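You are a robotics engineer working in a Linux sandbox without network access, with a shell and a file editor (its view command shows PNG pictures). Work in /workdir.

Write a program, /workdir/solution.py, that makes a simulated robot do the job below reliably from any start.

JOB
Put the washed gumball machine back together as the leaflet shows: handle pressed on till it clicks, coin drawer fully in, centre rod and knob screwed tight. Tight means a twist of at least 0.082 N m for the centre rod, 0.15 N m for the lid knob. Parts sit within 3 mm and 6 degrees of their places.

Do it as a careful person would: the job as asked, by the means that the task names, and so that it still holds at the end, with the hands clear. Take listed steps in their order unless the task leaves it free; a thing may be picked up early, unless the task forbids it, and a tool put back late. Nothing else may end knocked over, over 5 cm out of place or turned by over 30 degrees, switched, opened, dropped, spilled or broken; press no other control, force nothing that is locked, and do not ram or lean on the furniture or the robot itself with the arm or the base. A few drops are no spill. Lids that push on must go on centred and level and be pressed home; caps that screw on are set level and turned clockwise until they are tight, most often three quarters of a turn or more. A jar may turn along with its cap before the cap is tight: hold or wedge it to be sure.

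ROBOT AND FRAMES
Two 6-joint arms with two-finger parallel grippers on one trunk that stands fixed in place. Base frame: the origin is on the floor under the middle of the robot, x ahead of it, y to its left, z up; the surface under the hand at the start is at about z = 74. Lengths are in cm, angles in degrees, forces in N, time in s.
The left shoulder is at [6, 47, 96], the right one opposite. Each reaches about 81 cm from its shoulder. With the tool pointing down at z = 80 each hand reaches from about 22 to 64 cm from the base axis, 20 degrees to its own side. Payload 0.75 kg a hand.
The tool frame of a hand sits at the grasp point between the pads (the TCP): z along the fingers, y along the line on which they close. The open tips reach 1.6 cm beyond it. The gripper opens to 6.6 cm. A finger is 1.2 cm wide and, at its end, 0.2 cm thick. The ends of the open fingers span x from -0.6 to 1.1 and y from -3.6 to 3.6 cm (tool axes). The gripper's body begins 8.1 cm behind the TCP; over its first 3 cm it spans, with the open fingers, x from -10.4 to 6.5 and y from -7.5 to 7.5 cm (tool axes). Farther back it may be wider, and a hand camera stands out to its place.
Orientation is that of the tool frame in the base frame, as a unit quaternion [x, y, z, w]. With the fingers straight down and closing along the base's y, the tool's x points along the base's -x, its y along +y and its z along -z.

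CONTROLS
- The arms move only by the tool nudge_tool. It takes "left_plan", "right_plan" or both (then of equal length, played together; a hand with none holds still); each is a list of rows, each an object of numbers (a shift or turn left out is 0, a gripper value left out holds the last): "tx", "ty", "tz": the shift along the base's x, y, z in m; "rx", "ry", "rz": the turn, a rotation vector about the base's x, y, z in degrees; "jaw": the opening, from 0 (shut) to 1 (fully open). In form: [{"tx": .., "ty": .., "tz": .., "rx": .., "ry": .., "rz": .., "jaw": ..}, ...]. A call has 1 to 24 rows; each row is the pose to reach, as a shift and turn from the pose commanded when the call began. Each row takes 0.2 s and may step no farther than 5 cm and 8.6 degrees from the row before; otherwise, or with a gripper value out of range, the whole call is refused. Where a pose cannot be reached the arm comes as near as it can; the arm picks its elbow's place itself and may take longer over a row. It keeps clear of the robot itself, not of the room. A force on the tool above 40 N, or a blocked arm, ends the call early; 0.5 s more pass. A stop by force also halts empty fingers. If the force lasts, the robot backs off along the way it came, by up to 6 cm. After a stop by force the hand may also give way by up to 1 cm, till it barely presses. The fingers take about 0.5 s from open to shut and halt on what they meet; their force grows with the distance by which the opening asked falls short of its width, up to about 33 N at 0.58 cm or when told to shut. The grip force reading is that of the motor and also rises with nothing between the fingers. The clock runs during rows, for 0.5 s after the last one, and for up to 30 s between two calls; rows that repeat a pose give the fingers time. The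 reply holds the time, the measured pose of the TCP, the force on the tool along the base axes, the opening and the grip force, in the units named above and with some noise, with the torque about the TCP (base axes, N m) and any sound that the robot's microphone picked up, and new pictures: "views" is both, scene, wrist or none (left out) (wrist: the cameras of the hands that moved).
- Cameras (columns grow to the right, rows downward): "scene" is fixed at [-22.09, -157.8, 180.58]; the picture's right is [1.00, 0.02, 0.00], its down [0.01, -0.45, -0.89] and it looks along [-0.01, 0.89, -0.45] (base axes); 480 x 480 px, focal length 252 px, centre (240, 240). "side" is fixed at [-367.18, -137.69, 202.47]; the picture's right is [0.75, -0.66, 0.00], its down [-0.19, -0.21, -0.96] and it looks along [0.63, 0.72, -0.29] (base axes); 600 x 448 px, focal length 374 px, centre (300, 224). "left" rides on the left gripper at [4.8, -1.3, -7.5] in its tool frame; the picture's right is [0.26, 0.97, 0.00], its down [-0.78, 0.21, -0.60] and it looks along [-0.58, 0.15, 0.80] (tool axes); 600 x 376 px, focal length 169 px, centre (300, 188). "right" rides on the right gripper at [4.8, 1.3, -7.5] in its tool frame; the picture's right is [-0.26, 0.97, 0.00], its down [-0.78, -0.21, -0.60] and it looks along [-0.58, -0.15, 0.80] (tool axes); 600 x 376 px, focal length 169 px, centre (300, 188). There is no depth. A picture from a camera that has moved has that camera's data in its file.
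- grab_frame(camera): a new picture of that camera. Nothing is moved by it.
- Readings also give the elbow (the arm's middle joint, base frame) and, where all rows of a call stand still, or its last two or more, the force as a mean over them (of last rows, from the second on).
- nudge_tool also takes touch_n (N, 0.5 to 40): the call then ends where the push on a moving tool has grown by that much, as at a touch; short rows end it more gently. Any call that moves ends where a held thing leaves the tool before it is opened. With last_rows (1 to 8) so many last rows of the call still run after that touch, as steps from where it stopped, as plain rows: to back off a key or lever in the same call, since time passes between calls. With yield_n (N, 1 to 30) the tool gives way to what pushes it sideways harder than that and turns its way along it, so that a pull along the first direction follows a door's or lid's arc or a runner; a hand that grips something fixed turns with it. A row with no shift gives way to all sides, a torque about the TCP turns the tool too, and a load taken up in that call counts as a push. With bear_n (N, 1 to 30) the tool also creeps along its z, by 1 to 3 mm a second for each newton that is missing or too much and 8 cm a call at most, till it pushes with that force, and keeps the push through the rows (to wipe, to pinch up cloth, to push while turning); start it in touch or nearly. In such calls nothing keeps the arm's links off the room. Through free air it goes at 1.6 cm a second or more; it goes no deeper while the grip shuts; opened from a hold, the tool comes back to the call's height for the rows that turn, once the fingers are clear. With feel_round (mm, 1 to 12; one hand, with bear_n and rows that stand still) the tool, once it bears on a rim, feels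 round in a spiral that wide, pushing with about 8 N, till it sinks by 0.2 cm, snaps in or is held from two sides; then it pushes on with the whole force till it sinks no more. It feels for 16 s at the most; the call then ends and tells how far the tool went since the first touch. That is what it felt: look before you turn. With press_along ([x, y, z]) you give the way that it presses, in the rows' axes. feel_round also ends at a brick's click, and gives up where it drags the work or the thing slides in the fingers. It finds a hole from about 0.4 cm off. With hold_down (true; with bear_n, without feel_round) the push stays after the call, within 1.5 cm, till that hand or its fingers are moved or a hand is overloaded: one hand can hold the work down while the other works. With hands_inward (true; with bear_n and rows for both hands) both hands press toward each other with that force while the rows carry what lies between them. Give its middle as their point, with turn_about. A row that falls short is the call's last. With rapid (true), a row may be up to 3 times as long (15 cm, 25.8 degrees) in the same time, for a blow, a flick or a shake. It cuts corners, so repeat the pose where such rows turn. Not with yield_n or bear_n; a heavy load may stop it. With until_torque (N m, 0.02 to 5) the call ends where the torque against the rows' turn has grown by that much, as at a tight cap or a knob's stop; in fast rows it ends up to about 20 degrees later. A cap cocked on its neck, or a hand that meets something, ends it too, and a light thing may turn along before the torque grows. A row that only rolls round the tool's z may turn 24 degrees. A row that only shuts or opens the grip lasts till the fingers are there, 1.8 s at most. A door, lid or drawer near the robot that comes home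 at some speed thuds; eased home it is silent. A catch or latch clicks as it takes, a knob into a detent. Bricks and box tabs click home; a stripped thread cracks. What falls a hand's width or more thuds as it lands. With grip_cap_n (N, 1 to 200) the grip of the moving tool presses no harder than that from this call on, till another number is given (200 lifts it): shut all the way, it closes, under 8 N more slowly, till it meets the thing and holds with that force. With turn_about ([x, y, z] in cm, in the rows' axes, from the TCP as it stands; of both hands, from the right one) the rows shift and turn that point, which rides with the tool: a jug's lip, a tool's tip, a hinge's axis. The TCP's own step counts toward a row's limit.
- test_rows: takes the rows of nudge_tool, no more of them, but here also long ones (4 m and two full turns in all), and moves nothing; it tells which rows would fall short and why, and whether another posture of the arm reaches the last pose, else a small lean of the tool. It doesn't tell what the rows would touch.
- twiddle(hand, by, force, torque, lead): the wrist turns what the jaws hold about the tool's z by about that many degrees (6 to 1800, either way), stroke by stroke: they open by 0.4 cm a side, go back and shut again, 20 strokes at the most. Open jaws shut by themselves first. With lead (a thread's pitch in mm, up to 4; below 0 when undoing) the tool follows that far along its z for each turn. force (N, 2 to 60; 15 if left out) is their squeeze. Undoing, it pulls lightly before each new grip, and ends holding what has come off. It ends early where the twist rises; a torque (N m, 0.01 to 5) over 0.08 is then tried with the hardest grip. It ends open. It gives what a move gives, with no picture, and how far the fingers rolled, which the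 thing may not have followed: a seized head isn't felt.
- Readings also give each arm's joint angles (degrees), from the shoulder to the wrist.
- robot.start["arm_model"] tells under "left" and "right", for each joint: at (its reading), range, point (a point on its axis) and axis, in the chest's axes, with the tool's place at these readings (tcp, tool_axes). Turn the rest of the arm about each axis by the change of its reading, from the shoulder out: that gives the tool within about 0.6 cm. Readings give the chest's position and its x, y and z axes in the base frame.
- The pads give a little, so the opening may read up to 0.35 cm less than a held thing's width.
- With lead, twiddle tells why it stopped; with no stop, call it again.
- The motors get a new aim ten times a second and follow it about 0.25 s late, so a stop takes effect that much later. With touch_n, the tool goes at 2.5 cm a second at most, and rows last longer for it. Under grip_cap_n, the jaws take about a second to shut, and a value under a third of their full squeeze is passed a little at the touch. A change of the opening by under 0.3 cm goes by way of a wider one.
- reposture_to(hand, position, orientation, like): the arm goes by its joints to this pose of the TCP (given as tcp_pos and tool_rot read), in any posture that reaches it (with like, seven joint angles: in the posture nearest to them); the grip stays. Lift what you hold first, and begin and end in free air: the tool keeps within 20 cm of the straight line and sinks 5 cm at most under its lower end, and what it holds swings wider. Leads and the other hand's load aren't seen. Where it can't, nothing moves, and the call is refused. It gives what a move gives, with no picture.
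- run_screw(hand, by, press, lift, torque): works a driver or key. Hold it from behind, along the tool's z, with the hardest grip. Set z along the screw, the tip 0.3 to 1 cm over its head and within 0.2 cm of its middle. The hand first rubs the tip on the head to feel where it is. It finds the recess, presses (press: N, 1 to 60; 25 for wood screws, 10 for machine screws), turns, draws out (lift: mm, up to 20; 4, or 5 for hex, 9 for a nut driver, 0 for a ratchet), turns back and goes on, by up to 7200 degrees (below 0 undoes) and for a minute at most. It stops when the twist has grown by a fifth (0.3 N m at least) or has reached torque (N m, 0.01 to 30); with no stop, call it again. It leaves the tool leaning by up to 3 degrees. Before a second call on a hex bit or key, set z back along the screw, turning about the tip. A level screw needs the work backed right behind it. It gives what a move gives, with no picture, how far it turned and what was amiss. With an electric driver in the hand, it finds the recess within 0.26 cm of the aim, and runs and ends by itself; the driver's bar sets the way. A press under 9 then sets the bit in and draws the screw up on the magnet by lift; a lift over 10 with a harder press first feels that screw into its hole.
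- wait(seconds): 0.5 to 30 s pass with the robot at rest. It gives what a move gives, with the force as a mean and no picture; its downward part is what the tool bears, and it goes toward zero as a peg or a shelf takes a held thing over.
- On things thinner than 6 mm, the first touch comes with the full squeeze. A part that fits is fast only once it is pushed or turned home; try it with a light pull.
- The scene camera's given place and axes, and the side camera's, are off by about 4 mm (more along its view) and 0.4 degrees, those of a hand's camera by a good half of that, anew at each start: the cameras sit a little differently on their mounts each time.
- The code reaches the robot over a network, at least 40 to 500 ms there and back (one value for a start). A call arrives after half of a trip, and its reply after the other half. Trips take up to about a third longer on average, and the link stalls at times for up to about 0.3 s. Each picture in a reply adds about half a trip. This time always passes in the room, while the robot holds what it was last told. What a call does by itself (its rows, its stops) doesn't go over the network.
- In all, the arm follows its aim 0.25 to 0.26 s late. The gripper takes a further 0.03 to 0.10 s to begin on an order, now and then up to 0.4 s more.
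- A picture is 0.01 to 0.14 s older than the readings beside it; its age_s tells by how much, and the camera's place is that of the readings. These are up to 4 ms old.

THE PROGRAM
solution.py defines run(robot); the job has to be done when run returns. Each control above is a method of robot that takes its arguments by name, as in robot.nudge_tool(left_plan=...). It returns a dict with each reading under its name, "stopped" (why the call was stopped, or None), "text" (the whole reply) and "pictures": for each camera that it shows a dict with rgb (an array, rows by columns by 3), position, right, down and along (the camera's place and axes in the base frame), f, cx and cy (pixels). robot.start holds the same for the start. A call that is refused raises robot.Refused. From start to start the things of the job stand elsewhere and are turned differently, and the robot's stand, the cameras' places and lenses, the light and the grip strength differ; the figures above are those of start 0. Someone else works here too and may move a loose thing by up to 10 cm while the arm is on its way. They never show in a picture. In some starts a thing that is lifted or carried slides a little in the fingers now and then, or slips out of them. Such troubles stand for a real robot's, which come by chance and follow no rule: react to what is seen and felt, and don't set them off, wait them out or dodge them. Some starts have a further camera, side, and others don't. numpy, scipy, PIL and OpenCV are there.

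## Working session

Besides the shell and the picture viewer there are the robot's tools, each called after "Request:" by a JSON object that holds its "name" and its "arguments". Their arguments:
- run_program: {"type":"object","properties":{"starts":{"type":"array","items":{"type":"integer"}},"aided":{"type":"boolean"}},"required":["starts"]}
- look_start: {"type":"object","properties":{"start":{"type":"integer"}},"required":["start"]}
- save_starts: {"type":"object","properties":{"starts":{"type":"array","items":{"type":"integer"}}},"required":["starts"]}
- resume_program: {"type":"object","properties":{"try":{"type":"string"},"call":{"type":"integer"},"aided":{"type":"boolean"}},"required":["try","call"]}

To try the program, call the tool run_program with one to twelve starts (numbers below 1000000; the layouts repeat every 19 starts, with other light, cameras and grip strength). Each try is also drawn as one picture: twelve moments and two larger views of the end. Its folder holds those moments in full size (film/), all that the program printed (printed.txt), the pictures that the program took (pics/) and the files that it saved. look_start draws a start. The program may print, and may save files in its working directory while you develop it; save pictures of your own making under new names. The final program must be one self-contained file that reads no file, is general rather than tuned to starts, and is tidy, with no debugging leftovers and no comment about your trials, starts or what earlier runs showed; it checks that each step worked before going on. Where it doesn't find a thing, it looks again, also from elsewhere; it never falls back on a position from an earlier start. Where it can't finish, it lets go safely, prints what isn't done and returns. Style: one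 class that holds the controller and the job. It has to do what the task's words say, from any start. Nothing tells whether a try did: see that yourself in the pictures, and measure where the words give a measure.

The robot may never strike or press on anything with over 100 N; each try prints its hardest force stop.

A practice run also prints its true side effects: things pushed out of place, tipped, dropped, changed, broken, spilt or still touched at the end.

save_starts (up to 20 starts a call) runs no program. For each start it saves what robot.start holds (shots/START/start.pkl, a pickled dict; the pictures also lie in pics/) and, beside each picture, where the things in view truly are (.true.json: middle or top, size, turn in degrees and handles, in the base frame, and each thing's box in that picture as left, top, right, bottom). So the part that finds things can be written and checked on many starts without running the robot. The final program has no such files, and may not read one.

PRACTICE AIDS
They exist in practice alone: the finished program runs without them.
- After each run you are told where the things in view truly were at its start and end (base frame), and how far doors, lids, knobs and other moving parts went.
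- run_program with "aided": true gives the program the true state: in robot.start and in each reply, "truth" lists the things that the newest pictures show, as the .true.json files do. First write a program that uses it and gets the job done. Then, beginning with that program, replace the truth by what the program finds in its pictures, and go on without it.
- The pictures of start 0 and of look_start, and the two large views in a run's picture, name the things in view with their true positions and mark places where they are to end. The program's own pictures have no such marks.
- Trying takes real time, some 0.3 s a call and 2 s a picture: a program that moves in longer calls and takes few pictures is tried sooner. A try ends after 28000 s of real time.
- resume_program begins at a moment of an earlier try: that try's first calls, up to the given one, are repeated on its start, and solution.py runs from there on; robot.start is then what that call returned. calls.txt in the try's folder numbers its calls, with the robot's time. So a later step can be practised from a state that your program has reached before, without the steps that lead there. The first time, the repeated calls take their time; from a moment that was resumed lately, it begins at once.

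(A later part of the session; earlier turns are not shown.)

```bash
cd /workdir && cat src/e_vision.py src/g_core.py
```

```text
# ---------------------------------------------------------------- pictures

def finger_shape(gap):
    """Edges of the fingers, by which a camera finds how it sits on its hand."""
    def at(s, x, z, out=0.0):
        return x, s * (gap / 2 + 0.005 + 0.097 * (1.56 - z) + out), z
    return join(*[shape for s in (1, -1) for shape in (
        lines([at(s, -2.072, -4), at(s, -0.086, 1.56), at(s, 0.829, 1.56)], -s * Y),
        lines([at(s, 0.829, 1.56, 0.407), at(s, 1.591, -2, 1.446)], X),
        lines([at(s, -1.074, -4), at(s, 0.286, -0.197)], -s * Y),
        lines([at(s, 1.034, -4), at(s, 0.697, -2.289)], -s * Y))])


FINGER_HULLS = (
    [(-0.09, 0, 1.56), (0.83, 0, 1.56), (0.83, 0.42, 1.56), (-2.1, 0.55, -4), (1.93, 0.55, -4), (1.6, 1.82, -2), (1.6, 2.3, -4)],
    [(x, y, z) for x, z in ((1.7, -3.5), (2.45, -4.2), (2.9, -5), (3.05, -5.7), (2.9, -6.4), (-1, -4)) for y in (0.6, 2.25)],
    [(x, y, z) for x, z in ((-2.1, -3.9), (2.6, -6.3), (1.5, -8), (-2.6, -7.5)) for y in (0.5, 2.3)])


def given_pose(picture):
    return pose(picture['position'], Rotation.from_matrix(np.c_[picture['right'], picture['down'], picture['along']]).as_matrix())


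def pixels(view, points):
    return points[..., :2] / np.maximum(points[..., 2:], 0.2) * view.focal + view.centre


def rays(view, uv):
    return np.concatenate([(uv - view.centre) / view.focal, np.ones(np.shape(uv)[:-1] + (1,))], -1)


def round_kernel(radius):
    return cv2.getStructuringElement(cv2.MORPH_ELLIPSE, (2 * radius + 1,) * 2)


def finger_mask(view, mount, gap):
    mask = np.zeros(view.image.shape[:2], np.uint8)
    for s, hull in product((1, -1), FINGER_HULLS):
        uv = pixels(view, carry(inverse(mount), (np.array(hull) + Y * gap / 2) * (1, s, 1)))
        cv2.fillConvexPoly(mask, cv2.convexHull(np.round(uv).astype(np.int32)), 1)
    mask[-28:] = 1
    mask = cv2.erode(cv2.dilate(mask, round_kernel(8)), round_kernel(5))
    return cv2.copyMakeBorder(mask[2:-2, 2:-2], 2, 2, 2, 2, cv2.BORDER_CONSTANT, value=1)


def look_up(image, uv, kind=cv2.INTER_LINEAR):
    """The image's values at any array of pixel places."""
    flat = uv.reshape(-1, uv.shape[-2], 2).astype(np.float32)
    out = cv2.remap(image, flat, None, kind, borderMode=cv2.BORDER_REPLICATE)
    return out.reshape(uv.shape[:-1] + image.shape[2:])


def crowding(uv, normal, length):
    """How many model edges run through the picture at each edge point; together they count as one."""
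    pairs = cKDTree(uv).query_pairs(7, output_type='ndarray')
    i, j = np.r_[pairs, pairs[:, ::-1]].T
    apart, reach = uv[i] - uv[j], np.clip(length[j], 1, 7)
    share = np.maximum(1 - np.abs(dot(apart, normal[j, ::-1] * (-1, 1))) / reach, 0) * np.minimum(length[j], 1)
    share *= np.exp(-0.5 * (dot(apart, normal[j]) / 1.2) ** 2) * dot(normal[i], normal[j]) ** 2
    return np.maximum(np.minimum(length, 1) + np.bincount(i, share, len(uv)), 1)


def edges_in(view, model, seen, blockers=NO_FACES):
    """The model's edge points that show when it has pose seen in the camera's frame."""
    p, t, out, facing = outline(model, inverse(seen)[:3, 3])
    points = carry(seen, p)
    uv = pixels(view, points)
    show = np.flatnonzero(facing & (points[:, 2] > 1) & (look_up(view.mask, uv, cv2.INTER_NEAREST) == 0))
    faces = np.concatenate([carry(seen, model['faces']), blockers])
    show = show[~hidden(points[show], faces, 0.06 + 2.2 * np.maximum(model['rounding'][show], 0))]
    p, points, uv = p[show], points[show], uv[show]
    along = (pixels(view, points + 0.01 * t[show] @ seen[:3, :3].T) - uv) / 0.01
    normal = unit(along)[:, ::-1] * (-1, 1)
    pull = (np.c_[normal, -dot(normal, points[:, :2]) / points[:, 2]] * view.focal / points[:, 2:]) @ seen[:3, :3]
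    sign = np.where(dot(pull, out[show]) < 0, -1, 1)[:, None]
    length = norm(along) * model['spacing'][show]
    return SimpleNamespace(uv=uv, normal=normal * sign, slope=np.c_[pull, np.radians(np.cross(p, pull))] * sign,
                           weight=np.minimum(length / 4, 1) / crowding(uv, normal, length), contrast=model['contrast'],
                           share=len(show) / max(facing.sum(), 1))


def contrast_across(view, edges, offsets, width):
    """How fast the colour changes along each edge point's normal."""
    line = edges.uv[:, None] + offsets[:, None] * edges.normal[:, None]
    along = edges.normal[:, None, ::-1] * (-1, 1)
    colours = np.mean([look_up(view.image, line + k * along, cv2.INTER_CUBIC) for k in np.linspace(-width, width, 4)], 0)
    change = norm(np.gradient(colours, offsets, axis=1)) / 1.73 / edges.contrast
    return change * (look_up(view.mask, line, cv2.INTER_NEAREST) == 0)


def nearest_edges(view, edges, reach):
    """For each edge point, how far along its normal the picture has an edge, and how clear that is."""
    offsets = np.arange(-reach - 3, reach + 3.01, 0.5)
    change = contrast_across(view, edges, offsets, 1.5)
    peak = (change >= cv2.dilate(change, np.ones((1, 3)))) & (change > 0.45 * cv2.dilate(change, np.ones((1, 9))))
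    peak &= np.abs(offsets) <= reach + 0.5
    best = (peak * change / (change + 2) * np.exp(-0.5 * (offsets / (0.6 * reach)) ** 2)).argmax(1).clip(1, len(offsets) - 2)
    a, b, c = (change[np.arange(len(best)), best + k] for k in (-1, 0, 1))
    found = peak[np.arange(len(best)), best] & (a > 0) & (c > 0)
    return offsets[best] + found * 0.25 * (a - c) / np.minimum(a - 2 * b + c, -1e-6), found * b ** 2 / (b ** 2 + 1)


def rough_fit(view, model, seen, doubt, blockers):
    """Searches the whole range of doubt (a covariance) for the poses whose edges lie best on the picture's."""
    edges = edges_in(view, model, seen, blockers)
    if len(edges.uv) < 12:
        return [seen]
    values, vectors = np.linalg.eigh(doubt)
    root = vectors * np.sqrt(np.maximum(values, 0))
    keep = np.linspace(0, len(edges.uv) - 1, min(len(edges.uv), 220)).astype(int)
    slope, weight = (edges.slope @ root)[keep], edges.weight[keep] / edges.weight[keep].sum()
    scatter = np.percentile(norm(slope), 80)
    if scatter < 1:
        return [seen]
    reach = int(np.clip(3.5 * scatter, 6, 70))
    change = contrast_across(view, edges, np.arange(-reach, reach + 1.), 2.5)[keep]
    change = change ** 2 / (change ** 2 + 4)
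    change -= 0.7 * cv2.blur(change, (13, 1))
    random = np.random.default_rng(0)
    tries = random.normal(size=(5000, 6)) * 1.2
    for blur in [b for b in (6, 4, 2.7, 1.8) if b < scatter / 2.5] + [1.2, 0.8, 0.6]:
        soft = cv2.GaussianBlur(cv2.dilate(change, np.ones((1, 2 * int(blur) + 1))), (0, 0), sigmaX=blur, sigmaY=0.01)
        soft[:, [0, -1]] = 0
        at = np.clip(np.rint(tries @ slope.T).astype(int) + reach, 0, 2 * reach)
        best = tries[np.argsort(0.004 * dot(tries, tries) - soft[np.arange(len(keep)), at] @ weight)[:80]]
        nearby = np.linalg.cholesky(np.linalg.inv((slope.T * weight) @ slope / (0.45 * blur) ** 2 + 8 * np.eye(6)))
        tries = np.r_[best, np.repeat(best, 25, 0) + random.normal(size=(2000, 6)) @ nearby.T]
    rivals = [b for b in best if np.sqrt(((slope @ (b - best[0])) ** 2) @ weight) > 2]
    return [moved(seen, root @ b) for b in [best[0]] + rivals[:1]]


def judged(view, model, seen, blockers, penalty=0):
    """How well a pose agrees with the picture. Worth is the share of its edges that fit, less a penalty; evidence is
    their amount beyond chance, by which poses are compared."""
    edges = edges_in(view, model, seen, blockers)
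    weight, worth = edges.weight.sum(), -1
    if weight > 5:
        miss, clear = nearest_edges(view, edges, 1.5)
        worth = (clear * np.exp(-0.5 * (miss / 0.7) ** 2)) @ edges.weight / weight - penalty
    return SimpleNamespace(seen=seen, worth=worth, weight=weight, evidence=(worth - 0.3) * max(weight, 5), share=edges.share,
                           knowledge=np.zeros((6, 6)))


def convincing(found):
    return found.worth > 0.33 + 0.6 / np.sqrt(found.weight + 1)


def fine_fit(view, model, seen, expected, doubt, blockers):
    """Pulls the pose onto the nearest edges; also gives what the picture tells of it (knowledge)."""
    prior, knowledge = np.linalg.inv(doubt + spread(0.002, 0.01)), np.zeros((6, 6))
    for reach in (5, 3.5, 2.5, 2, 1.5):
        edges = edges_in(view, model, seen, blockers)
        if edges.weight.sum() < 5:
            break
        miss, clear = nearest_edges(view, edges, reach)
        weight = edges.weight * clear / (1 + (miss / (0.35 * reach)) ** 2)
        weight *= 1 / 0.35 ** 2 / np.sqrt(1 + edges.weight.sum() / 20)
        knowledge = (edges.slope.T * weight) @ edges.slope
        seen = moved(seen, np.linalg.solve(knowledge + prior, edges.slope.T @ (weight * miss) + prior @ step_between(seen, expected)))
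    away = step_between(expected, seen)
    found = judged(view, model, seen, blockers, 0.004 * away @ prior @ away)
    found.knowledge = knowledge
    return found


def fit(view, model, expected, doubt, blockers=NO_FACES):
    """The model's pose in the camera's frame, given where it is expected and the doubt of that."""
    starts = rough_fit(view, model, expected, doubt, blockers)
    if np.abs(step_between(expected, starts[0]) / np.repeat([0.3, 2], 3)).max() > 1:
        starts += rough_fit(view, model, starts[0], doubt * 0.1, blockers)[:1]
    if starts[0] is not expected:
        starts.append(expected)
    return max((fine_fit(view, model, s, expected, doubt, blockers) for s in starts), key=lambda found: found.evidence)


def clearness(view, camera, places):
    """How well a camera with this pose would show each place: from 0 (hidden, far or at a slant) to 1."""
    points = carry(inverse(camera), places)
    free = (look_up(view.mask, pixels(view, points), cv2.INTER_NEAREST) == 0) & (points[..., 2] > 5)
    return free * np.clip((58 - norm(points)) / 28, 0, 1) * (camera[..., 2:3, 3] - TABLE) / norm(points)


# ---------------------------------------------------------------- the table from above
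# Maps have one value for each cell of the table. A tint is a colour's brightness, redness and blueness beside the table's.

CELL = 0.5
CELLS = np.stack(np.meshgrid(np.arange(10, 92, CELL), np.arange(-76, 76, CELL), [TABLE], indexing='ij'), -1)[:, :, 0]
WORK_AREA = (np.abs(CELLS[..., 0] - 50) < 30) & (np.abs(CELLS[..., 1]) < 66)


def look(tint, tolerance, height, radius, hole=0.0):
    """How a part looks from above: a disc of this tint at this height."""
    return SimpleNamespace(tint=np.array(tint), tolerance=np.array(tolerance), height=height, radius=radius, hole=hole)


RED, BLACK, CHROME = ((-0.85, 0.95, 0.05), (0.9, 0.5, 0.15)), ((-1.6, 0, 0), (0.7, 0.15, 0.15)), ((-0.7, 0, 0), (0.45, 0.1, 0.1))
LOOKS = dict(body=look(*RED, 6, 6.5), lid=look(*RED, 1, 4.5), baffle=look((-0.75, -0.6, -0.5), (0.6, 0.3, 0.25), 0.3, 4.6),
             ring=look(*BLACK, 1, 5.6, 4), wheel=look((0.17, 0.012, -0.04), (0.15, 0.04, 0.022), 1, 4.6),
             rest=look((-0.55, 0.2, -0.33), (0.4, 0.08, 0.1), 0.7, 3.2), drawer=look(*BLACK, 1.5, 3),
             globe=look((-0.1, -0.045, -0.012), (0.3, 0.025, 0.03), 4.5, 6), plate=look((-0.5, 0.15, -0.8), (0.8, 0.25, 0.6), 1.6, 1.2),
             knob=look((-0.6, 0.25, -0.9), (0.8, 0.25, 0.45), 1, 1.3), handle=look((-1.3, 0, 0), (0.65, 0.15, 0.15), 1.6, 1.3),
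             chute=look(*CHROME, 1.2, 2.2))


def tints(view, camera):
    """The picture's tints; the table's own colour is taken from its middle, and its brightness locally."""
    colours = np.log(view.image + 8)
    tint = np.dstack([colours.mean(2), colours[..., 0] - colours[..., 1], colours[..., 2] - colours[..., 1]])
    middle = CELLS[(np.abs(CELLS[..., 0] - 52) < 20) & (np.abs(CELLS[..., 1] - 3) < 40)][::3]
    samples = look_up(tint, pixels(view, carry(inverse(camera), middle)))[clearness(view, camera, middle) > 0]
    if len(samples) < 50:
        return np.full_like(tint, np.nan)
    typical = samples[::len(samples) // 50 or 1]
    alike = (np.abs(samples - typical[:, None]) < (0.3, 0.02, 0.02)).all(-1)
    tint -= np.median(samples[alike[alike.sum(1).argmax()]], 0)
    table = ((np.abs(tint) < (0.45, 0.025, 0.025)).all(-1) & (view.mask == 0)).astype(np.float32)
    tint[..., 0] -= cv2.blur(tint[..., 0] * table, (91, 91)) / (cv2.blur(table, (91, 91)) + 0.02)
    return tint


def looks_bare(tint):
    return (np.abs(tint) < (0.45, 0.03, 0.03)).all(-1)


def around(place, radius):
    return norm(CELLS[..., :2] - place[:2]) < radius


def disc_mean(values, radius, hole=0.0):
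    offsets = norm(np.stack(np.meshgrid(*[np.arange(-24, 25) * CELL] * 2), -1))
    kernel = np.clip((radius - offsets) / CELL + 0.5, 0, 1) * (offsets >= hole)
    return cv2.filter2D(values, -1, kernel / kernel.sum())


def silhouette(view, model, seen):
    mask = np.zeros(view.mask.shape, np.uint8)
    points = carry(seen, outline(model, inverse(seen)[:3, 3])[0])
    if points[:, 2].min() > 2:
        cv2.fillConvexPoly(mask, cv2.convexHull(np.round(pixels(view, points)).astype(np.int32)), 1)
    return cv2.dilate(mask, round_kernel(3))


# ---------------------------------------------------------------- the controller and the job

ARM_DOUBT = np.r_[1.5, 1.5, 1.5, 3, 3, 3, 0, 0.05, 0.3, 0.5, 0.5, 0, 0.04, 0.04, 0.06, 0.2, 0.2, 0.2] + 1e-4
READING_NOISE = spread(0.04, 0.15)
# Doubts of a held part's pose: as just gripped, at rest, after sliding and after swivelling in the pinch.
GRIPPED, STILL = spread(0.08, 0.04, 0.08, 0.8, 1.5, 0.8), spread(0.06, 0.01, 0.06, 0.1, 1.2, 0.1)
SLID, SWUNG = spread(0.3, 0.02, 0.3, 0.4, 2.5, 0.4), spread(0.08, 0.02, 0.08, 0.3, 3.5, 0.3)
SIDE_PARTS = ('drawer', 'chute', 'plate', 'handle')
STAGES = (['drawer'], ['chute', 'plate', 'handle'], ['wheel', 'baffle', 'rod', 'ring', 'globe', 'lid', 'knob'])
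SWEEP = 9  # how far the machine reaches from its axis
PARKED = np.array([5, -35, 105, 0, 90, 0.])


class Assembler:
    """Finds the parts, calibrates the arms on them, and assembles the machine. A step that fails raises RuntimeError."""

    def __init__(self, robot):
        self.robot = robot
        self.random = np.random.default_rng(1)
        self.arms = {side: SimpleNamespace(side=side, errors=slice(18 * k, 18 * k + 18), held=None, job=None, friction=np.c_[np.zeros(6), PLAY],
                                           friction_doubt=np.diag([0.25, 0.1]) * PLAY[:, None, None] ** 2)
                     for k, side in enumerate(SIDES)}
        self.clicks, self.handle_clicked = 0, False
        self.take_readings(robot.start)
        self.guess = np.r_[np.zeros(36), TABLE]
        self.guess_doubt = np.r_[ARM_DOUBT, ARM_DOUBT, 0.3]
        self.estimate, self.covariance = self.guess.copy(), np.diag(self.guess_doubt ** 2)
        self.sightings, self.spots, self.fitted, self.ignored, self.lost = [], {}, [], [], set()
        self.machine, self.setbacks, self.absences, self.homes, self.under_way = PARTS['body'].model, [], [], {}, None
        self.views, self.backdrop, self.unknown = [], shift(70, 0, TABLE) @ spin(Y, 25), [solid((20, 120), 100, (0, TABLE + 15))]
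< truncated lines 275-458 >
...owns] + np.r_[np.zeros((1, 22)), np.eye(22)][:, None] * 0.01
        camera = moved(tool_at(arm.side, true_angles(arm.side, v, read)) @ arm.mount, v[..., 12:18])
        seen = inverse(camera) @ shift(v[..., 19], v[..., 20], v[..., 18]) @ spin(Z, v[..., 21]) @ lie
        return seen[0], np.moveaxis(step_between(seen[0], seen[1:]), 0, -1) / 0.01, unknowns

    def foresee(self, arm, read, name):
        """Where a part should show in the camera's frame at these readings, and the doubt of that."""
        spot = self.spots[name]
        seen, slope, unknowns = self.expected(arm, read, np.tile(spot.at, (len(read), 1)), spot.lie)
        return seen, slope @ self.covariance[np.ix_(unknowns[0], unknowns[0])] @ np.swapaxes(slope, 1, 2)

    def record(self, view, name, found):
        noise = seen_from(found.seen, READING_NOISE)
        knowledge = found.knowledge @ np.linalg.inv(np.eye(6) + noise @ found.knowledge)
        self.sightings.append(SimpleNamespace(side=view.side, read=view.read, spot=self.spots[name], seen=found.seen,
                                              knowledge=(knowledge + knowledge.T) / 2))
        for _ in range(3):
            self.improve_estimate()

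    def improve_estimate(self):
        """One robust Gauss-Newton step over all sightings."""
        normal = np.diag(self.guess_doubt ** -2.0)
        pull = normal @ (self.guess - self.estimate)
        for arm in self.arms.values():
            own = [s for s in self.sightings if s.side == arm.side]
            if not own:
                continue
            seen, slopes, unknowns = self.expected(arm, *(np.array(v) for v in zip(*[(s.read, s.spot.at, s.spot.lie) for s in own])))
            misses = step_between(seen, np.array([s.seen for s in own]))
            for s, slope, index, miss in zip(own, slopes, unknowns, misses):
                s.misfit = miss @ s.knowledge @ miss
                weight = s.knowledge / (1 + getattr(s, 'tried', 0) * s.misfit / 25)
                s.tried = 1
                normal[np.ix_(index, index)] += slope.T @ weight @ slope
                pull[index] += slope.T @ weight @ miss
        self.covariance = np.linalg.inv(normal)
        self.estimate = self.estimate + self.covariance @ pull

    # ------------------------------------------------------------ looking

    def view_of(self, arm, picture):
        return SimpleNamespace(side=arm.side, read=arm.read, focal=picture['f'],
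                               centre=np.array([picture['cx'], picture['cy']]) - 0.5,
                               image=cv2.GaussianBlur(picture['rgb'].astype(np.float32), (0, 0), 0.6),
                               mask=np.zeros(picture['rgb'].shape[:2], np.uint8))

    def find_mount(self, arm, picture):
        tool = inverse(given_pose(picture)) @ tool_at(arm.side, arm.read)
        arm.lens = self.view_of(arm, picture)
        found = fit(arm.lens, sampled(finger_shape(arm.gap), 0.15), tool, seen_from(tool, spread(0.25, 0.2)))
        arm.mount = inverse(found.seen if found.worth > 0.5 else tool)
        arm.lens.mask = finger_mask(arm.lens, arm.mount, 0)

    def picture(self, arm):
        view = self.view_of(arm, self.robot.grab_frame(camera=arm.side)['pictures'][arm.side])
        view.mask = finger_mask(view, self.mount(arm), arm.gap)
        return view

    def blockers(self, view, name, seen):
        """Triangles, in the camera's frame, of the other parts that may stand in front of one that has pose seen."""
        arm, back = self.arms[view.side], inverse(self.camera(view))
        faces = [NO_FACES]
        if arm.held not in (None, name):
            faces.append(carry(inverse(self.mount(arm)) @ arm.hold, PARTS[arm.held].model['faces']))
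        for other in set(self.lying()) - self.lost - {name}:
            there = back @ self.where(other)
            if norm(np.cross(there[:3, 3], unit(seen[:3, 3]))) < 14 and there[2, 3] < seen[2, 3] + 12:
                faces.append(carry(there, self.model_of(other)['faces']))
        return np.concatenate(faces)

    def model_of(self, name):
        return self.machine if name == 'body' else PARTS[name].model

    def lying(self):
        """The parts that lie on the table."""
        held = [arm.held for arm in self.arms.values()]
        return [name for name in self.spots if name not in held and name not in self.fitted]

    def measure(self, view, name):
        """Fits a part on the table in a picture. Gives its pose as this camera sees it, or None if it is not there."""
        seen, doubt = (v[0] for v in self.foresee(self.arms[view.side], view.read[None], name))
        found = fit(view, self.model_of(name), seen, 2 * (doubt + seen_from(seen, READING_NOISE)), self.blockers(view, name, seen))
        if not convincing(found):
            return None
        self.record(view, name, found)
        return self.camera(view) @ found.seen

    def fit_held(self, view, hold, doubt):
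        """Fits the held part; doubt is the covariance of its pose about the fingertips, in the tool's axes."""
        arm = self.arms[view.side]
        seen = inverse(self.mount(arm)) @ hold
        found = fit(view, self.model_of(arm.held), seen, seen_from(pose(-arm.grasp.pinch) @ hold, doubt), self.blockers(view, arm.held, seen))
        found.hold = self.mount(arm) @ found.seen
        return found

    def measure_held(self, view, doubt=None):
        """Checks how the part sits in the hand. Unless a doubt is given, it counts as moved only on clear evidence."""
        arm = self.arms[view.side]
        best = self.fit_held(view, arm.hold, spread(0, 0) if doubt is None else doubt)
        rivals = [(self.fit_held(view, arm.hold, STILL), 0.08)] if doubt is None else []

        def swivelled(axis, angles):
            return pose(arm.grasp.pinch) @ spin(axis, np.outer(angles, (1, -1)).ravel()) @ pose(-arm.grasp.pinch) @ arm.hold

        if arm.held in HANGING:
            rivals += [(self.fit_held(view, hold, GRIPPED), 0.04) for hold in swivelled(X, [1, 3, 5.5, 8])]
        if best.worth < 0.75 * arm.clearness:
            rivals += [(self.fit_held(view, arm.hold, SLID), 0.13)]
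            rivals += [(self.fit_held(view, hold, SWUNG), 0.16) for hold in swivelled(Y, [6, 13, 21, 30])]
        weight = max(best.weight, 5)
        best = max([(best, 0)] + rivals, key=lambda rival: rival[0].evidence - rival[1] * weight)[0]
        if best.worth > 0.3:
            arm.hold, arm.clearness = best.hold, max(best.worth, 0.5 * (arm.clearness + best.worth), 0.55)
        return best.worth > 0.3

    # ------------------------------------------------------------ keeping clear

    def obstacles(self, skip=(), close=None, body=None):
        """Poses and blocks of the table, the robot's stand, what stands behind the parts, and the parts.
        With close, the fingers' ends may come near the table and the parts so named; body puts the machine elsewhere."""
        blocks = [(shift(z=self.estimate[36]), solid(200, 200, (-50, 0)), close is not None and 'close'),
                  (np.eye(4), solid((-30, 19), 67, (0, 84)), None), (self.backdrop, solid((0, 60), 100, 60), None)]
        blocks += [(pose(shoulder(side)), disc(8, -15, 6), 'base') for side in SIDES] + [(np.eye(4), block, None) for block in self.unknown]
        blocks += [(self.where(name), disc(PARTS[name].reach + 7, 0, 2 * PARTS[name].solids[0].half[2]), None)
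                   for name in self.lost if name in self.spots]
        machine = ['body'] + self.fitted if body is not None else []
        return blocks + [(body @ PARTS[name].seat if name in machine else self.where(name), block, name in (close or ()) and 'close')
                         for name in self.lying() + self.fitted if name not in (*skip, *self.ignored) for block in PARTS[name].solids]

    def balls(self, arm, gap=None):
        """Balls that cover the hand and what it holds, in the tool's frame."""
        balls = hand_balls(arm.side, arm.gap if gap is None else gap)
        if arm.held:
            load = balls_of(PARTS[arm.held].solids)
            balls = np.r_[balls, np.c_[carry(arm.hold, load[:, :3]), load[:, 3]]]
        return balls

    def clearance(self, arm, q, balls, obstacles, alone=False):
        """For each posture, the middles of the arm's balls and how far each is from touching anything."""
        middles, radii = arm_balls(arm.side, q, balls)
        room = np.full(middles.shape[:-1], 30.0)
        low, high = middles.reshape(-1, 3).min(0), middles.reshape(-1, 3).max(0)
        for place, block, kind in obstacles:
            middle = carry(place, block.middle)
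            if norm(middle - np.clip(middle, low, high)) < norm(block.half) + 9:
                own = slice(6 * (kind == 'close'), len(balls) if kind == 'base' else None)
                room[..., own] = np.minimum(room[..., own], distance_to(block, carry(inverse(place), middles[..., own, :])))
        if not alone:
            other = self.other(arm)
            theirs, sizes = arm_balls(other.side, self.angles(other), self.balls(other))
            near = norm(theirs - np.clip(theirs, low, high)) < 16
            if near.any():
                room = np.minimum(room, (norm(middles[..., None, :] - theirs[near]) - sizes[near]).min(-1) - 1)
        return middles, room - radii

    def route(self, arm, goal, balls, care=1.0):
        """Corners of a free path through joint space, found in a road map whose roads are checked as needed."""
        start, obstacles = self.angles(arm), self.obstacles()
        ends, end_room = self.clearance(arm, np.array([start, goal]), balls, obstacles)
        margin = care * np.where(balls_are_fine(balls), 1.8, 2.5)
        lean = angle_between(tool_at(arm.side, np.array([start, goal]))[:, :3, :3] @ arm.hold[:3, 2], Z).max() if arm.held else 0

        def free(q):
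            middles, room = self.clearance(arm, q, balls, obstacles)
            needed = np.minimum(margin, (end_room - 0.15 / care + 0.15 * care * norm(middles[:, None] - ends)).min(1))
            upright = arm.held not in TOP_HEAVY or angle_between(tool_at(arm.side, q)[:, :3, :3] @ arm.hold[:3, 2], Z) < lean + 15
            return (room >= needed).all(1) & upright

        tools = tool_at(arm.side, np.array([start, goal]))
        nodes = [start, goal]
        for part, up, back in product((0, 0.33, 0.67, 1), (0, 3, 7, 12, 18, 26), (0, 7, 15)):
            q = start + part * (goal - start)
            tool = pose(tools[0, :3, 3] + part * (tools[1, :3, 3] - tools[0, :3, 3]), tool_at(arm.side, q)[:3, :3])
            if arm.held in TOP_HEAVY and lean < 20:
                top = tool[:3, :3] @ arm.hold[:3, 2]
                tool[:3, :3] = turn(np.degrees(np.cross(top, Z))) @ tool[:3, :3]
            tool[:3, 3] += up * Z + back * unit((shoulder(arm.side) - tool[:3, 3]) * (1, 1, 0))
            nodes.append(posture_near(arm.side, tool, q))
        for end, back, up in product((0, 1), (2, 5, 9), (0, 3, 8)):
            nodes.append(posture_near(arm.side, shift(z=up) @ tools[end] @ shift(z=-back), nodes[end]))
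        part = self.random.random((120, 1))
        nodes = np.r_[nodes, start + part * (goal - start) + self.random.normal((0, -15, 0, 0, 0, 0), (15, 15, 20, 25, 25, 30), (120, 6))]
        nodes = np.r_[nodes[:2], [q for q in nodes[2:] if leeway(q) > 1] or np.zeros((0, 6))]
        nodes = nodes[free(nodes) | (np.arange(len(nodes)) < 2)]
        roads = norm((nodes[:, None] - nodes) * (1, 1, 0.8, 0.4, 0.5, 0.3)) + 6 + 25 * (np.outer(nodes[:, 4], nodes[:, 4]) < 0)
        checked = set()
        for _ in range(400):
            way, before = [1], dijkstra(roads, indices=0, return_predecessors=True)[1]
            if before[1] < 0:
                break
            while way[-1]:
                way.append(before[way[-1]])
            for a, b in zip(way, way[1:]):
                if (a, b) not in checked:
                    count = int(roads[a, b] / 1.5) + 2
                    if not free(np.linspace(nodes[a], nodes[b], count)[1:-1]).all():
                        roads[a, b] = roads[b, a] = 0
                        break
                    checked.add((a, b))
            else:
                return nodes[way[::-1]]
        if care > 0.4:
            return self.route(arm, goal, balls, care * 0.6)
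        raise RuntimeError('no free way for the %s arm' % arm.side)

    def travel(self, arm, goal, gap=None):
        """Takes the arm to a posture by a free path."""
        for _ in range(3):
            corners = self.route(arm, goal, self.balls(arm, max(arm.gap, gap or 0)))
            flips = np.flatnonzero(corners[1:, 4] * corners[:-1, 4] < 0) + 1
            for k, leg in enumerate(np.split(corners, flips)):
                if k:
                    self.reposture(arm, leg[0])
                if len(leg) > 1 and not self.follow(arm, self.paced(arm, np.r_[[self.angles(arm)], leg[1:]], 2.5 if arm.held else 3.5), gap):
                    break
            if np.abs(self.angles(arm) - goal).max() < 8:
                return
        raise RuntimeError('the %s arm did not get where it was sent' % arm.side)

    def reposture(self, arm, q):
        """Goes by the joints, which passes the straight wrist and leaves the aim exactly known."""
        aim = self.readings_for(arm, q)
        aim += self.slack(arm, aim)
        tool = tool_at(arm.side, aim)
        try:
            self.command('reposture_to', arm, hand=arm.side, position=tool[:3, 3].tolist(),
                         orientation=Rotation.from_matrix(tool[:3, :3]).as_quat().tolist(), like=np.insert(aim, 2, 0).tolist())
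        except self.robot.Refused:
            raise RuntimeError('the %s arm cannot change its posture' % arm.side) from None
        if not self.reply['stopped']:
            arm.aim, arm.aim_known = aim, True

    def park(self, arm):
        if np.abs(self.angles(arm) - PARKED).max() > 8:
            self.travel(arm, PARKED)

    def effort(self, arm, q):
        """Cost of a posture: the way there, and lack of room for the joints."""
        return (0.02 * norm((q - self.angles(arm)) * (1, 1, 1, 0.6, 0.6, 0.5)) + 3 * np.exp(-np.maximum(leeway(q), 0) / 8)
                + 3 * (q[..., 4] < 0) + 0.00015 * q[..., 3] ** 2)

    def viewpoints(self, arm, target, distances, slopes, azimuths=np.arange(0, 360, 30), margin=2.0):
        """Postures from which the camera has the target in the free part of its picture, and their lines of sight."""
        distance, slope, azimuth, roll = grid(distances, slopes, azimuths, np.arange(0, 360, 30))
        camera = pose(target) @ spin(Z, azimuth) @ spin(Y, 90 + np.array(slope)) @ spin(Z, roll) @ shift(z=-distance)
        tools = camera @ spin(X, -24) @ inverse(self.mount(arm))
        q = postures(arm.side, tools)[0]
        good = np.flatnonzero((leeway(q) > 4) & (tools[:, 2, 2] < -0.2))
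        if len(good):
            good = good[self.clearance(arm, q[good], self.balls(arm), self.obstacles())[1].min(1) > margin]
        return q[good], camera[good, :3, 3]
```

```bash
cd /workdir && sed -n 26,216p src/g_core.py
```

```text
        self.take_readings(robot.start)
        self.guess = np.r_[np.zeros(36), TABLE]
        self.guess_doubt = np.r_[ARM_DOUBT, ARM_DOUBT, 0.3]
        self.estimate, self.covariance = self.guess.copy(), np.diag(self.guess_doubt ** 2)
        self.sightings, self.spots, self.fitted, self.ignored, self.lost = [], {}, [], [], set()
        self.machine, self.setbacks, self.absences, self.homes, self.under_way = PARTS['body'].model, [], [], {}, None
        self.views, self.backdrop, self.unknown = [], shift(70, 0, TABLE) @ spin(Y, 25), [solid((20, 120), 100, (0, TABLE + 15))]
        for arm in self.arms.values():
            arm.aim, arm.aim_known = arm.read, False
            self.find_mount(arm, robot.start['pictures'][arm.side])

    # ------------------------------------------------------------ readings and plain moves

    def take_readings(self, reply):
        self.reply = reply
        self.clicks += any(word in reply['text'].partition('heard:')[2].split('\n')[0] for word in ('snap', 'click'))
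        for side, arm in self.arms.items():
            arm.read, arm.gap = read_angles(side, reply), reply[side + '_finger_gap']

    def angles(self, arm, read=None):
        return true_angles(arm.side, self.estimate[arm.errors], arm.read if read is None else read)

    def readings_for(self, arm, q):
        return q - (self.angles(arm, q) - q)

    def tool(self, arm):
        return tool_at(arm.side, self.angles(arm))

    def other(self, arm):
        return next(a for a in self.arms.values() if a is not arm)

    def command(self, control, arm, **arguments):
        """Calls a control that moves the arm by itself, after which its aim is known only roughly."""
        self.take_readings(getattr(self.robot, control)(**arguments))
        arm.aim, arm.aim_known = arm.read, False
        if arm.held and ('left the tool' in (self.reply['stopped'] or '') or arm.gap < min(0.12, arm.held_gap - 0.25)):
            name, arm.held = arm.held, None
            self.new_spot(name, self.tool(arm) @ arm.hold)
            self.lose(name, 'slipped out of the fingers')

    def lose(self, name, why):
        """Ends the step; the part has to be found again."""
        self.lost |= {name, 'rest'} if name == 'rod' else {name}
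        self.views = []
        raise RuntimeError('the %s %s' % (PARTS[name].title, why))

    def send(self, arm, aims, gap=None, turn_limit=8.3, **options):
        """Rows that aim the joints at these readings. Tells whether they ran to their end."""
        corners = np.r_[[arm.aim], aims]
        poses = tool_at(arm.side, corners)
        steps = step_between(poses[:-1], poses[1:])
        turns = np.maximum(norm(steps[:, 3:]), np.abs(np.diff(corners, axis=0)).max(1))
        pieces = np.maximum(norm(steps[:, :3]) / 4.8, turns / turn_limit).astype(int) + 1
        aims = np.concatenate([np.linspace(a, b, n + 1)[1:] for a, b, n in zip(corners, aims, pieces)])
        for rows in np.array_split(aims, -(-len(aims) // 24)):
            origin, poses = tool_at(arm.side, arm.aim), tool_at(arm.side, rows)
            steps = np.c_[(poses[:, :3, 3] - origin[:3, 3]) / 100, rotvec(poses @ inverse(origin))]
            plan = [dict(zip(('tx', 'ty', 'tz', 'rx', 'ry', 'rz'), step.tolist())) for step in steps]
            if gap is not None:
                plan[0]['jaw'], gap = float(np.clip(gap / OPEN, 0, 1)), None
            known = arm.aim_known
            self.command('nudge_tool', arm, **{arm.side + '_plan': plan}, **options)
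            if self.reply['stopped']:
                return False
            arm.aim, arm.aim_known = rows[-1], known
        return True

    def slack(self, arm, q):
        """By how much the joints' aim must differ from their readings for the arm to bear only itself."""
        return arm.friction[:, 0] + DROOP * gravity_loads(arm.side, q)

    def follow(self, arm, path, gap=None, free=True, force=(0, 0, 0)):
        """Moves through rows of joint angles, each aim leading by the friction that the joint has to overcome."""
        if not arm.aim_known:
            self.reposture(arm, self.angles(arm))
        readings, way, ways = self.readings_for(arm, path), np.zeros(6), []
        steps = np.diff(np.r_[[arm.read], readings], axis=0)
        for step, ahead in zip(steps, np.cumsum(steps[::-1], 0)[::-1]):
            way = np.where(np.abs(step) + np.abs(ahead) > 0.03, np.sign(step), way)
            ways.append(way)
        play = arm.friction[:, 1] + DRAG * np.abs(gravity_loads(arm.side, readings))
        push = lead_for(arm.side, readings[-1], force)
        aims = readings + self.slack(arm, readings) + np.array(ways) * play
        rest = readings[-1] + self.slack(arm, readings[-1]) + push
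        aims = np.r_[aims, aims[-1] + np.outer([0.33, 0.67, 1], push)] if push.any() else aims
        done = self.send(arm, np.r_[aims, aims[-1:], aims[-1:], [rest]], gap)
        if done and free:
            self.learn_friction(arm, way, readings[-1] - arm.read, np.abs(steps).sum(0))
        return done

    def learn_friction(self, arm, way, shortfall, distance):
        """Kalman step for the middle and half width of each joint's dead band."""
        doubt = arm.friction_doubt + np.diag([1, 0.3]) * (PLAY ** 2 * (0.01 + 0.08 * min(distance.max() / 20, 1)))[:, None, None]
        slope = np.stack([np.abs(way), way], 1)
        cross = (doubt @ slope[..., None])[..., 0]
        gain = cross / (dot(slope, cross) + 0.13 ** 2 + (0.1 * min(distance.max() / 10, 1)) ** 2)[:, None]
        arm.friction += gain * np.clip(shortfall, -0.6, 0.6)[:, None]
        arm.friction[:, 1] = np.clip(arm.friction[:, 1], 0.2 * PLAY, 2 * PLAY)
        arm.friction_doubt = doubt - gain[:, :, None] * cross[:, None]

    def paced(self, arm, corners, pace):
        """Rows along a line through joint space, at most pace cm apart, that start and end gently."""
        part = np.linspace(0, 1, 41)[1:, None]
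        q = np.concatenate([corners[:1]] + [a + part * (b - a) for a, b in zip(corners, corners[1:])])
        tools = tool_at(arm.side, q)
        steps = step_between(tools[:-1], tools[1:])
        rows = np.max([norm(steps[:, :3]) / pace, norm(steps[:, 3:]) / min(2 * pace, 6.5),
                       np.abs(np.diff(q, axis=0)).max(1) / 8], 0)
        rows = np.r_[0, np.cumsum(rows + 1e-9)]
        count = int(np.ceil(rows[-1])) + 2 * (rows[-1] > 1.5)
        speed = np.minimum(np.minimum(np.arange(1, count + 1), np.arange(count, 0, -1)) / 3, 1)
        at = np.cumsum(speed) / speed.sum() * rows[-1]
        return np.stack([np.interp(at, rows, joint) for joint in q.T], 1)

    def line(self, arm, start, end, q=None):
        """Joint angles along a straight line of the tool."""
        step = step_between(start, end)
        count = int(max(norm(step[:3]) / 2, norm(step[3:]) / 6)) + 2
        path = [self.angles(arm) if q is None else q]
        for tool in moved(start, np.linspace(0, 1, count)[:, None] * step):
            path.append(posture_near(arm.side, tool, path[-1]))
        return np.array(path[1:])

    def slide(self, arm, tool, pace=1.5, gap=None, free=True, force=(0, 0, 0)):
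        """Moves the tool along a straight line, and then pushes with the force."""
        path = self.line(arm, self.tool(arm), tool)
        if leeway(path).min() < -9:
            raise RuntimeError('a short move lies out of reach')
        return self.follow(arm, self.paced(arm, path, pace), gap, free, force)

    def settle(self, arm, tool, point=PINCH, within=0.05, axes=np.eye(3), tries=7, free=True):
        """Corrects the tool's pose till a point of it (tool frame) lies within the given distances along the axes."""
        weights = np.eye(6) / 0.7
        weights[:3, :3] = tool[:3, :3].T @ axes / within
        for _ in range(tries):
            q = self.angles(arm)
            miss = step_between(tool_at(arm.side, q + np.r_[np.zeros((1, 6)), np.eye(6)]) @ pose(point), tool @ pose(point)) @ weights
            if norm(miss[0, :3]) < 1 and norm(miss[0, 3:]) < 1.3:
                break
            slope, effort = (miss[0] - miss[1:]).T, np.diag([0.1, 0.3, 0.3, 0.3, 0.3, 0.3])
            for stiff in (1e4, 0):
                step = np.linalg.solve(slope.T @ slope + effort + np.diag([0, stiff, 0, 0, 0, 0]), slope.T @ miss[0])
                if norm((miss[0] - slope @ step)[3:]) < 0.9:
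                    break
            step = np.where(np.abs(step) < 0.025, 0, step)
            self.follow(arm, self.paced(arm, np.array([q, q + step]), 0.5), free=free)

    def roll(self, arm, angle, turn_limit=23, **options):
        """Turns the hand clockwise about its own axis, by the last joint alone."""
        return self.send(arm, np.tile(arm.aim + (0, 0, 0, 0, 0, SIDES[arm.side] * angle), (3, 1)), None, turn_limit, **options)

    def grip(self, arm, gap, force=200):
        """Opens or shuts the fingers without moving the arm."""
        self.send(arm, np.tile(arm.aim, (3, 1)), gap, grip_cap_n=force)

    # ------------------------------------------------------------ calibration
    # The unknowns are each arm's errors, the table's height and the spots (x, y, heading) where parts were seen.

    def new_spot(self, name, place, doubt=(2, 2, 30), lie=None):
        """From now on the part counts as lying about at this pose; earlier sightings stay with its old spot."""
        if lie is None:
            lie = self.spots[name].lie if name in self.spots else np.eye(4)
        flat = place @ inverse(lie)
        values = [flat[0, 3], flat[1, 3], heading(flat)]
        self.spots[name] = SimpleNamespace(at=len(self.estimate) + np.arange(3), lie=lie)
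        self.guess, self.estimate = np.r_[self.guess, values], np.r_[self.estimate, values]
        self.guess_doubt = np.r_[self.guess_doubt, doubt]
        self.covariance = np.pad(self.covariance, (0, 3))
        self.covariance[-3:, -3:] = np.diag(np.square(doubt))

    def spot_in_machine(self, name, place):
        """Gives a part a spot at a pose that is not flat on the table."""
        self.new_spot(name, place, (0.2, 0.2, 3), spin(Z, -heading(place)) @ shift(*-place[:2, 3], -self.estimate[36]) @ place)

    def where(self, name):
        if name in self.fitted:
            return self.where('body') @ PARTS[name].seat
        x, y, angle = self.estimate[self.spots[name].at]
        return shift(x, y, self.estimate[36]) @ spin(Z, angle) @ self.spots[name].lie

    def camera(self, view):
        arm = self.arms[view.side]
        return moved(tool_at(arm.side, self.angles(arm, view.read)) @ arm.mount, self.estimate[arm.errors][12:])

    def mount(self, arm):
        return moved(arm.mount, self.estimate[arm.errors][12:])

    def expected(self, arm, read, at, lie):
        """Poses of spots in the camera's frame, their slopes by the unknowns that matter, and those unknowns."""
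        unknowns = np.c_[np.tile(np.r_[arm.errors, 36], (len(at), 1)), at]
        v = self.estimate[unknowns] + np.r_[np.zeros((1, 22)), np.eye(22)][:, None] * 0.01
```

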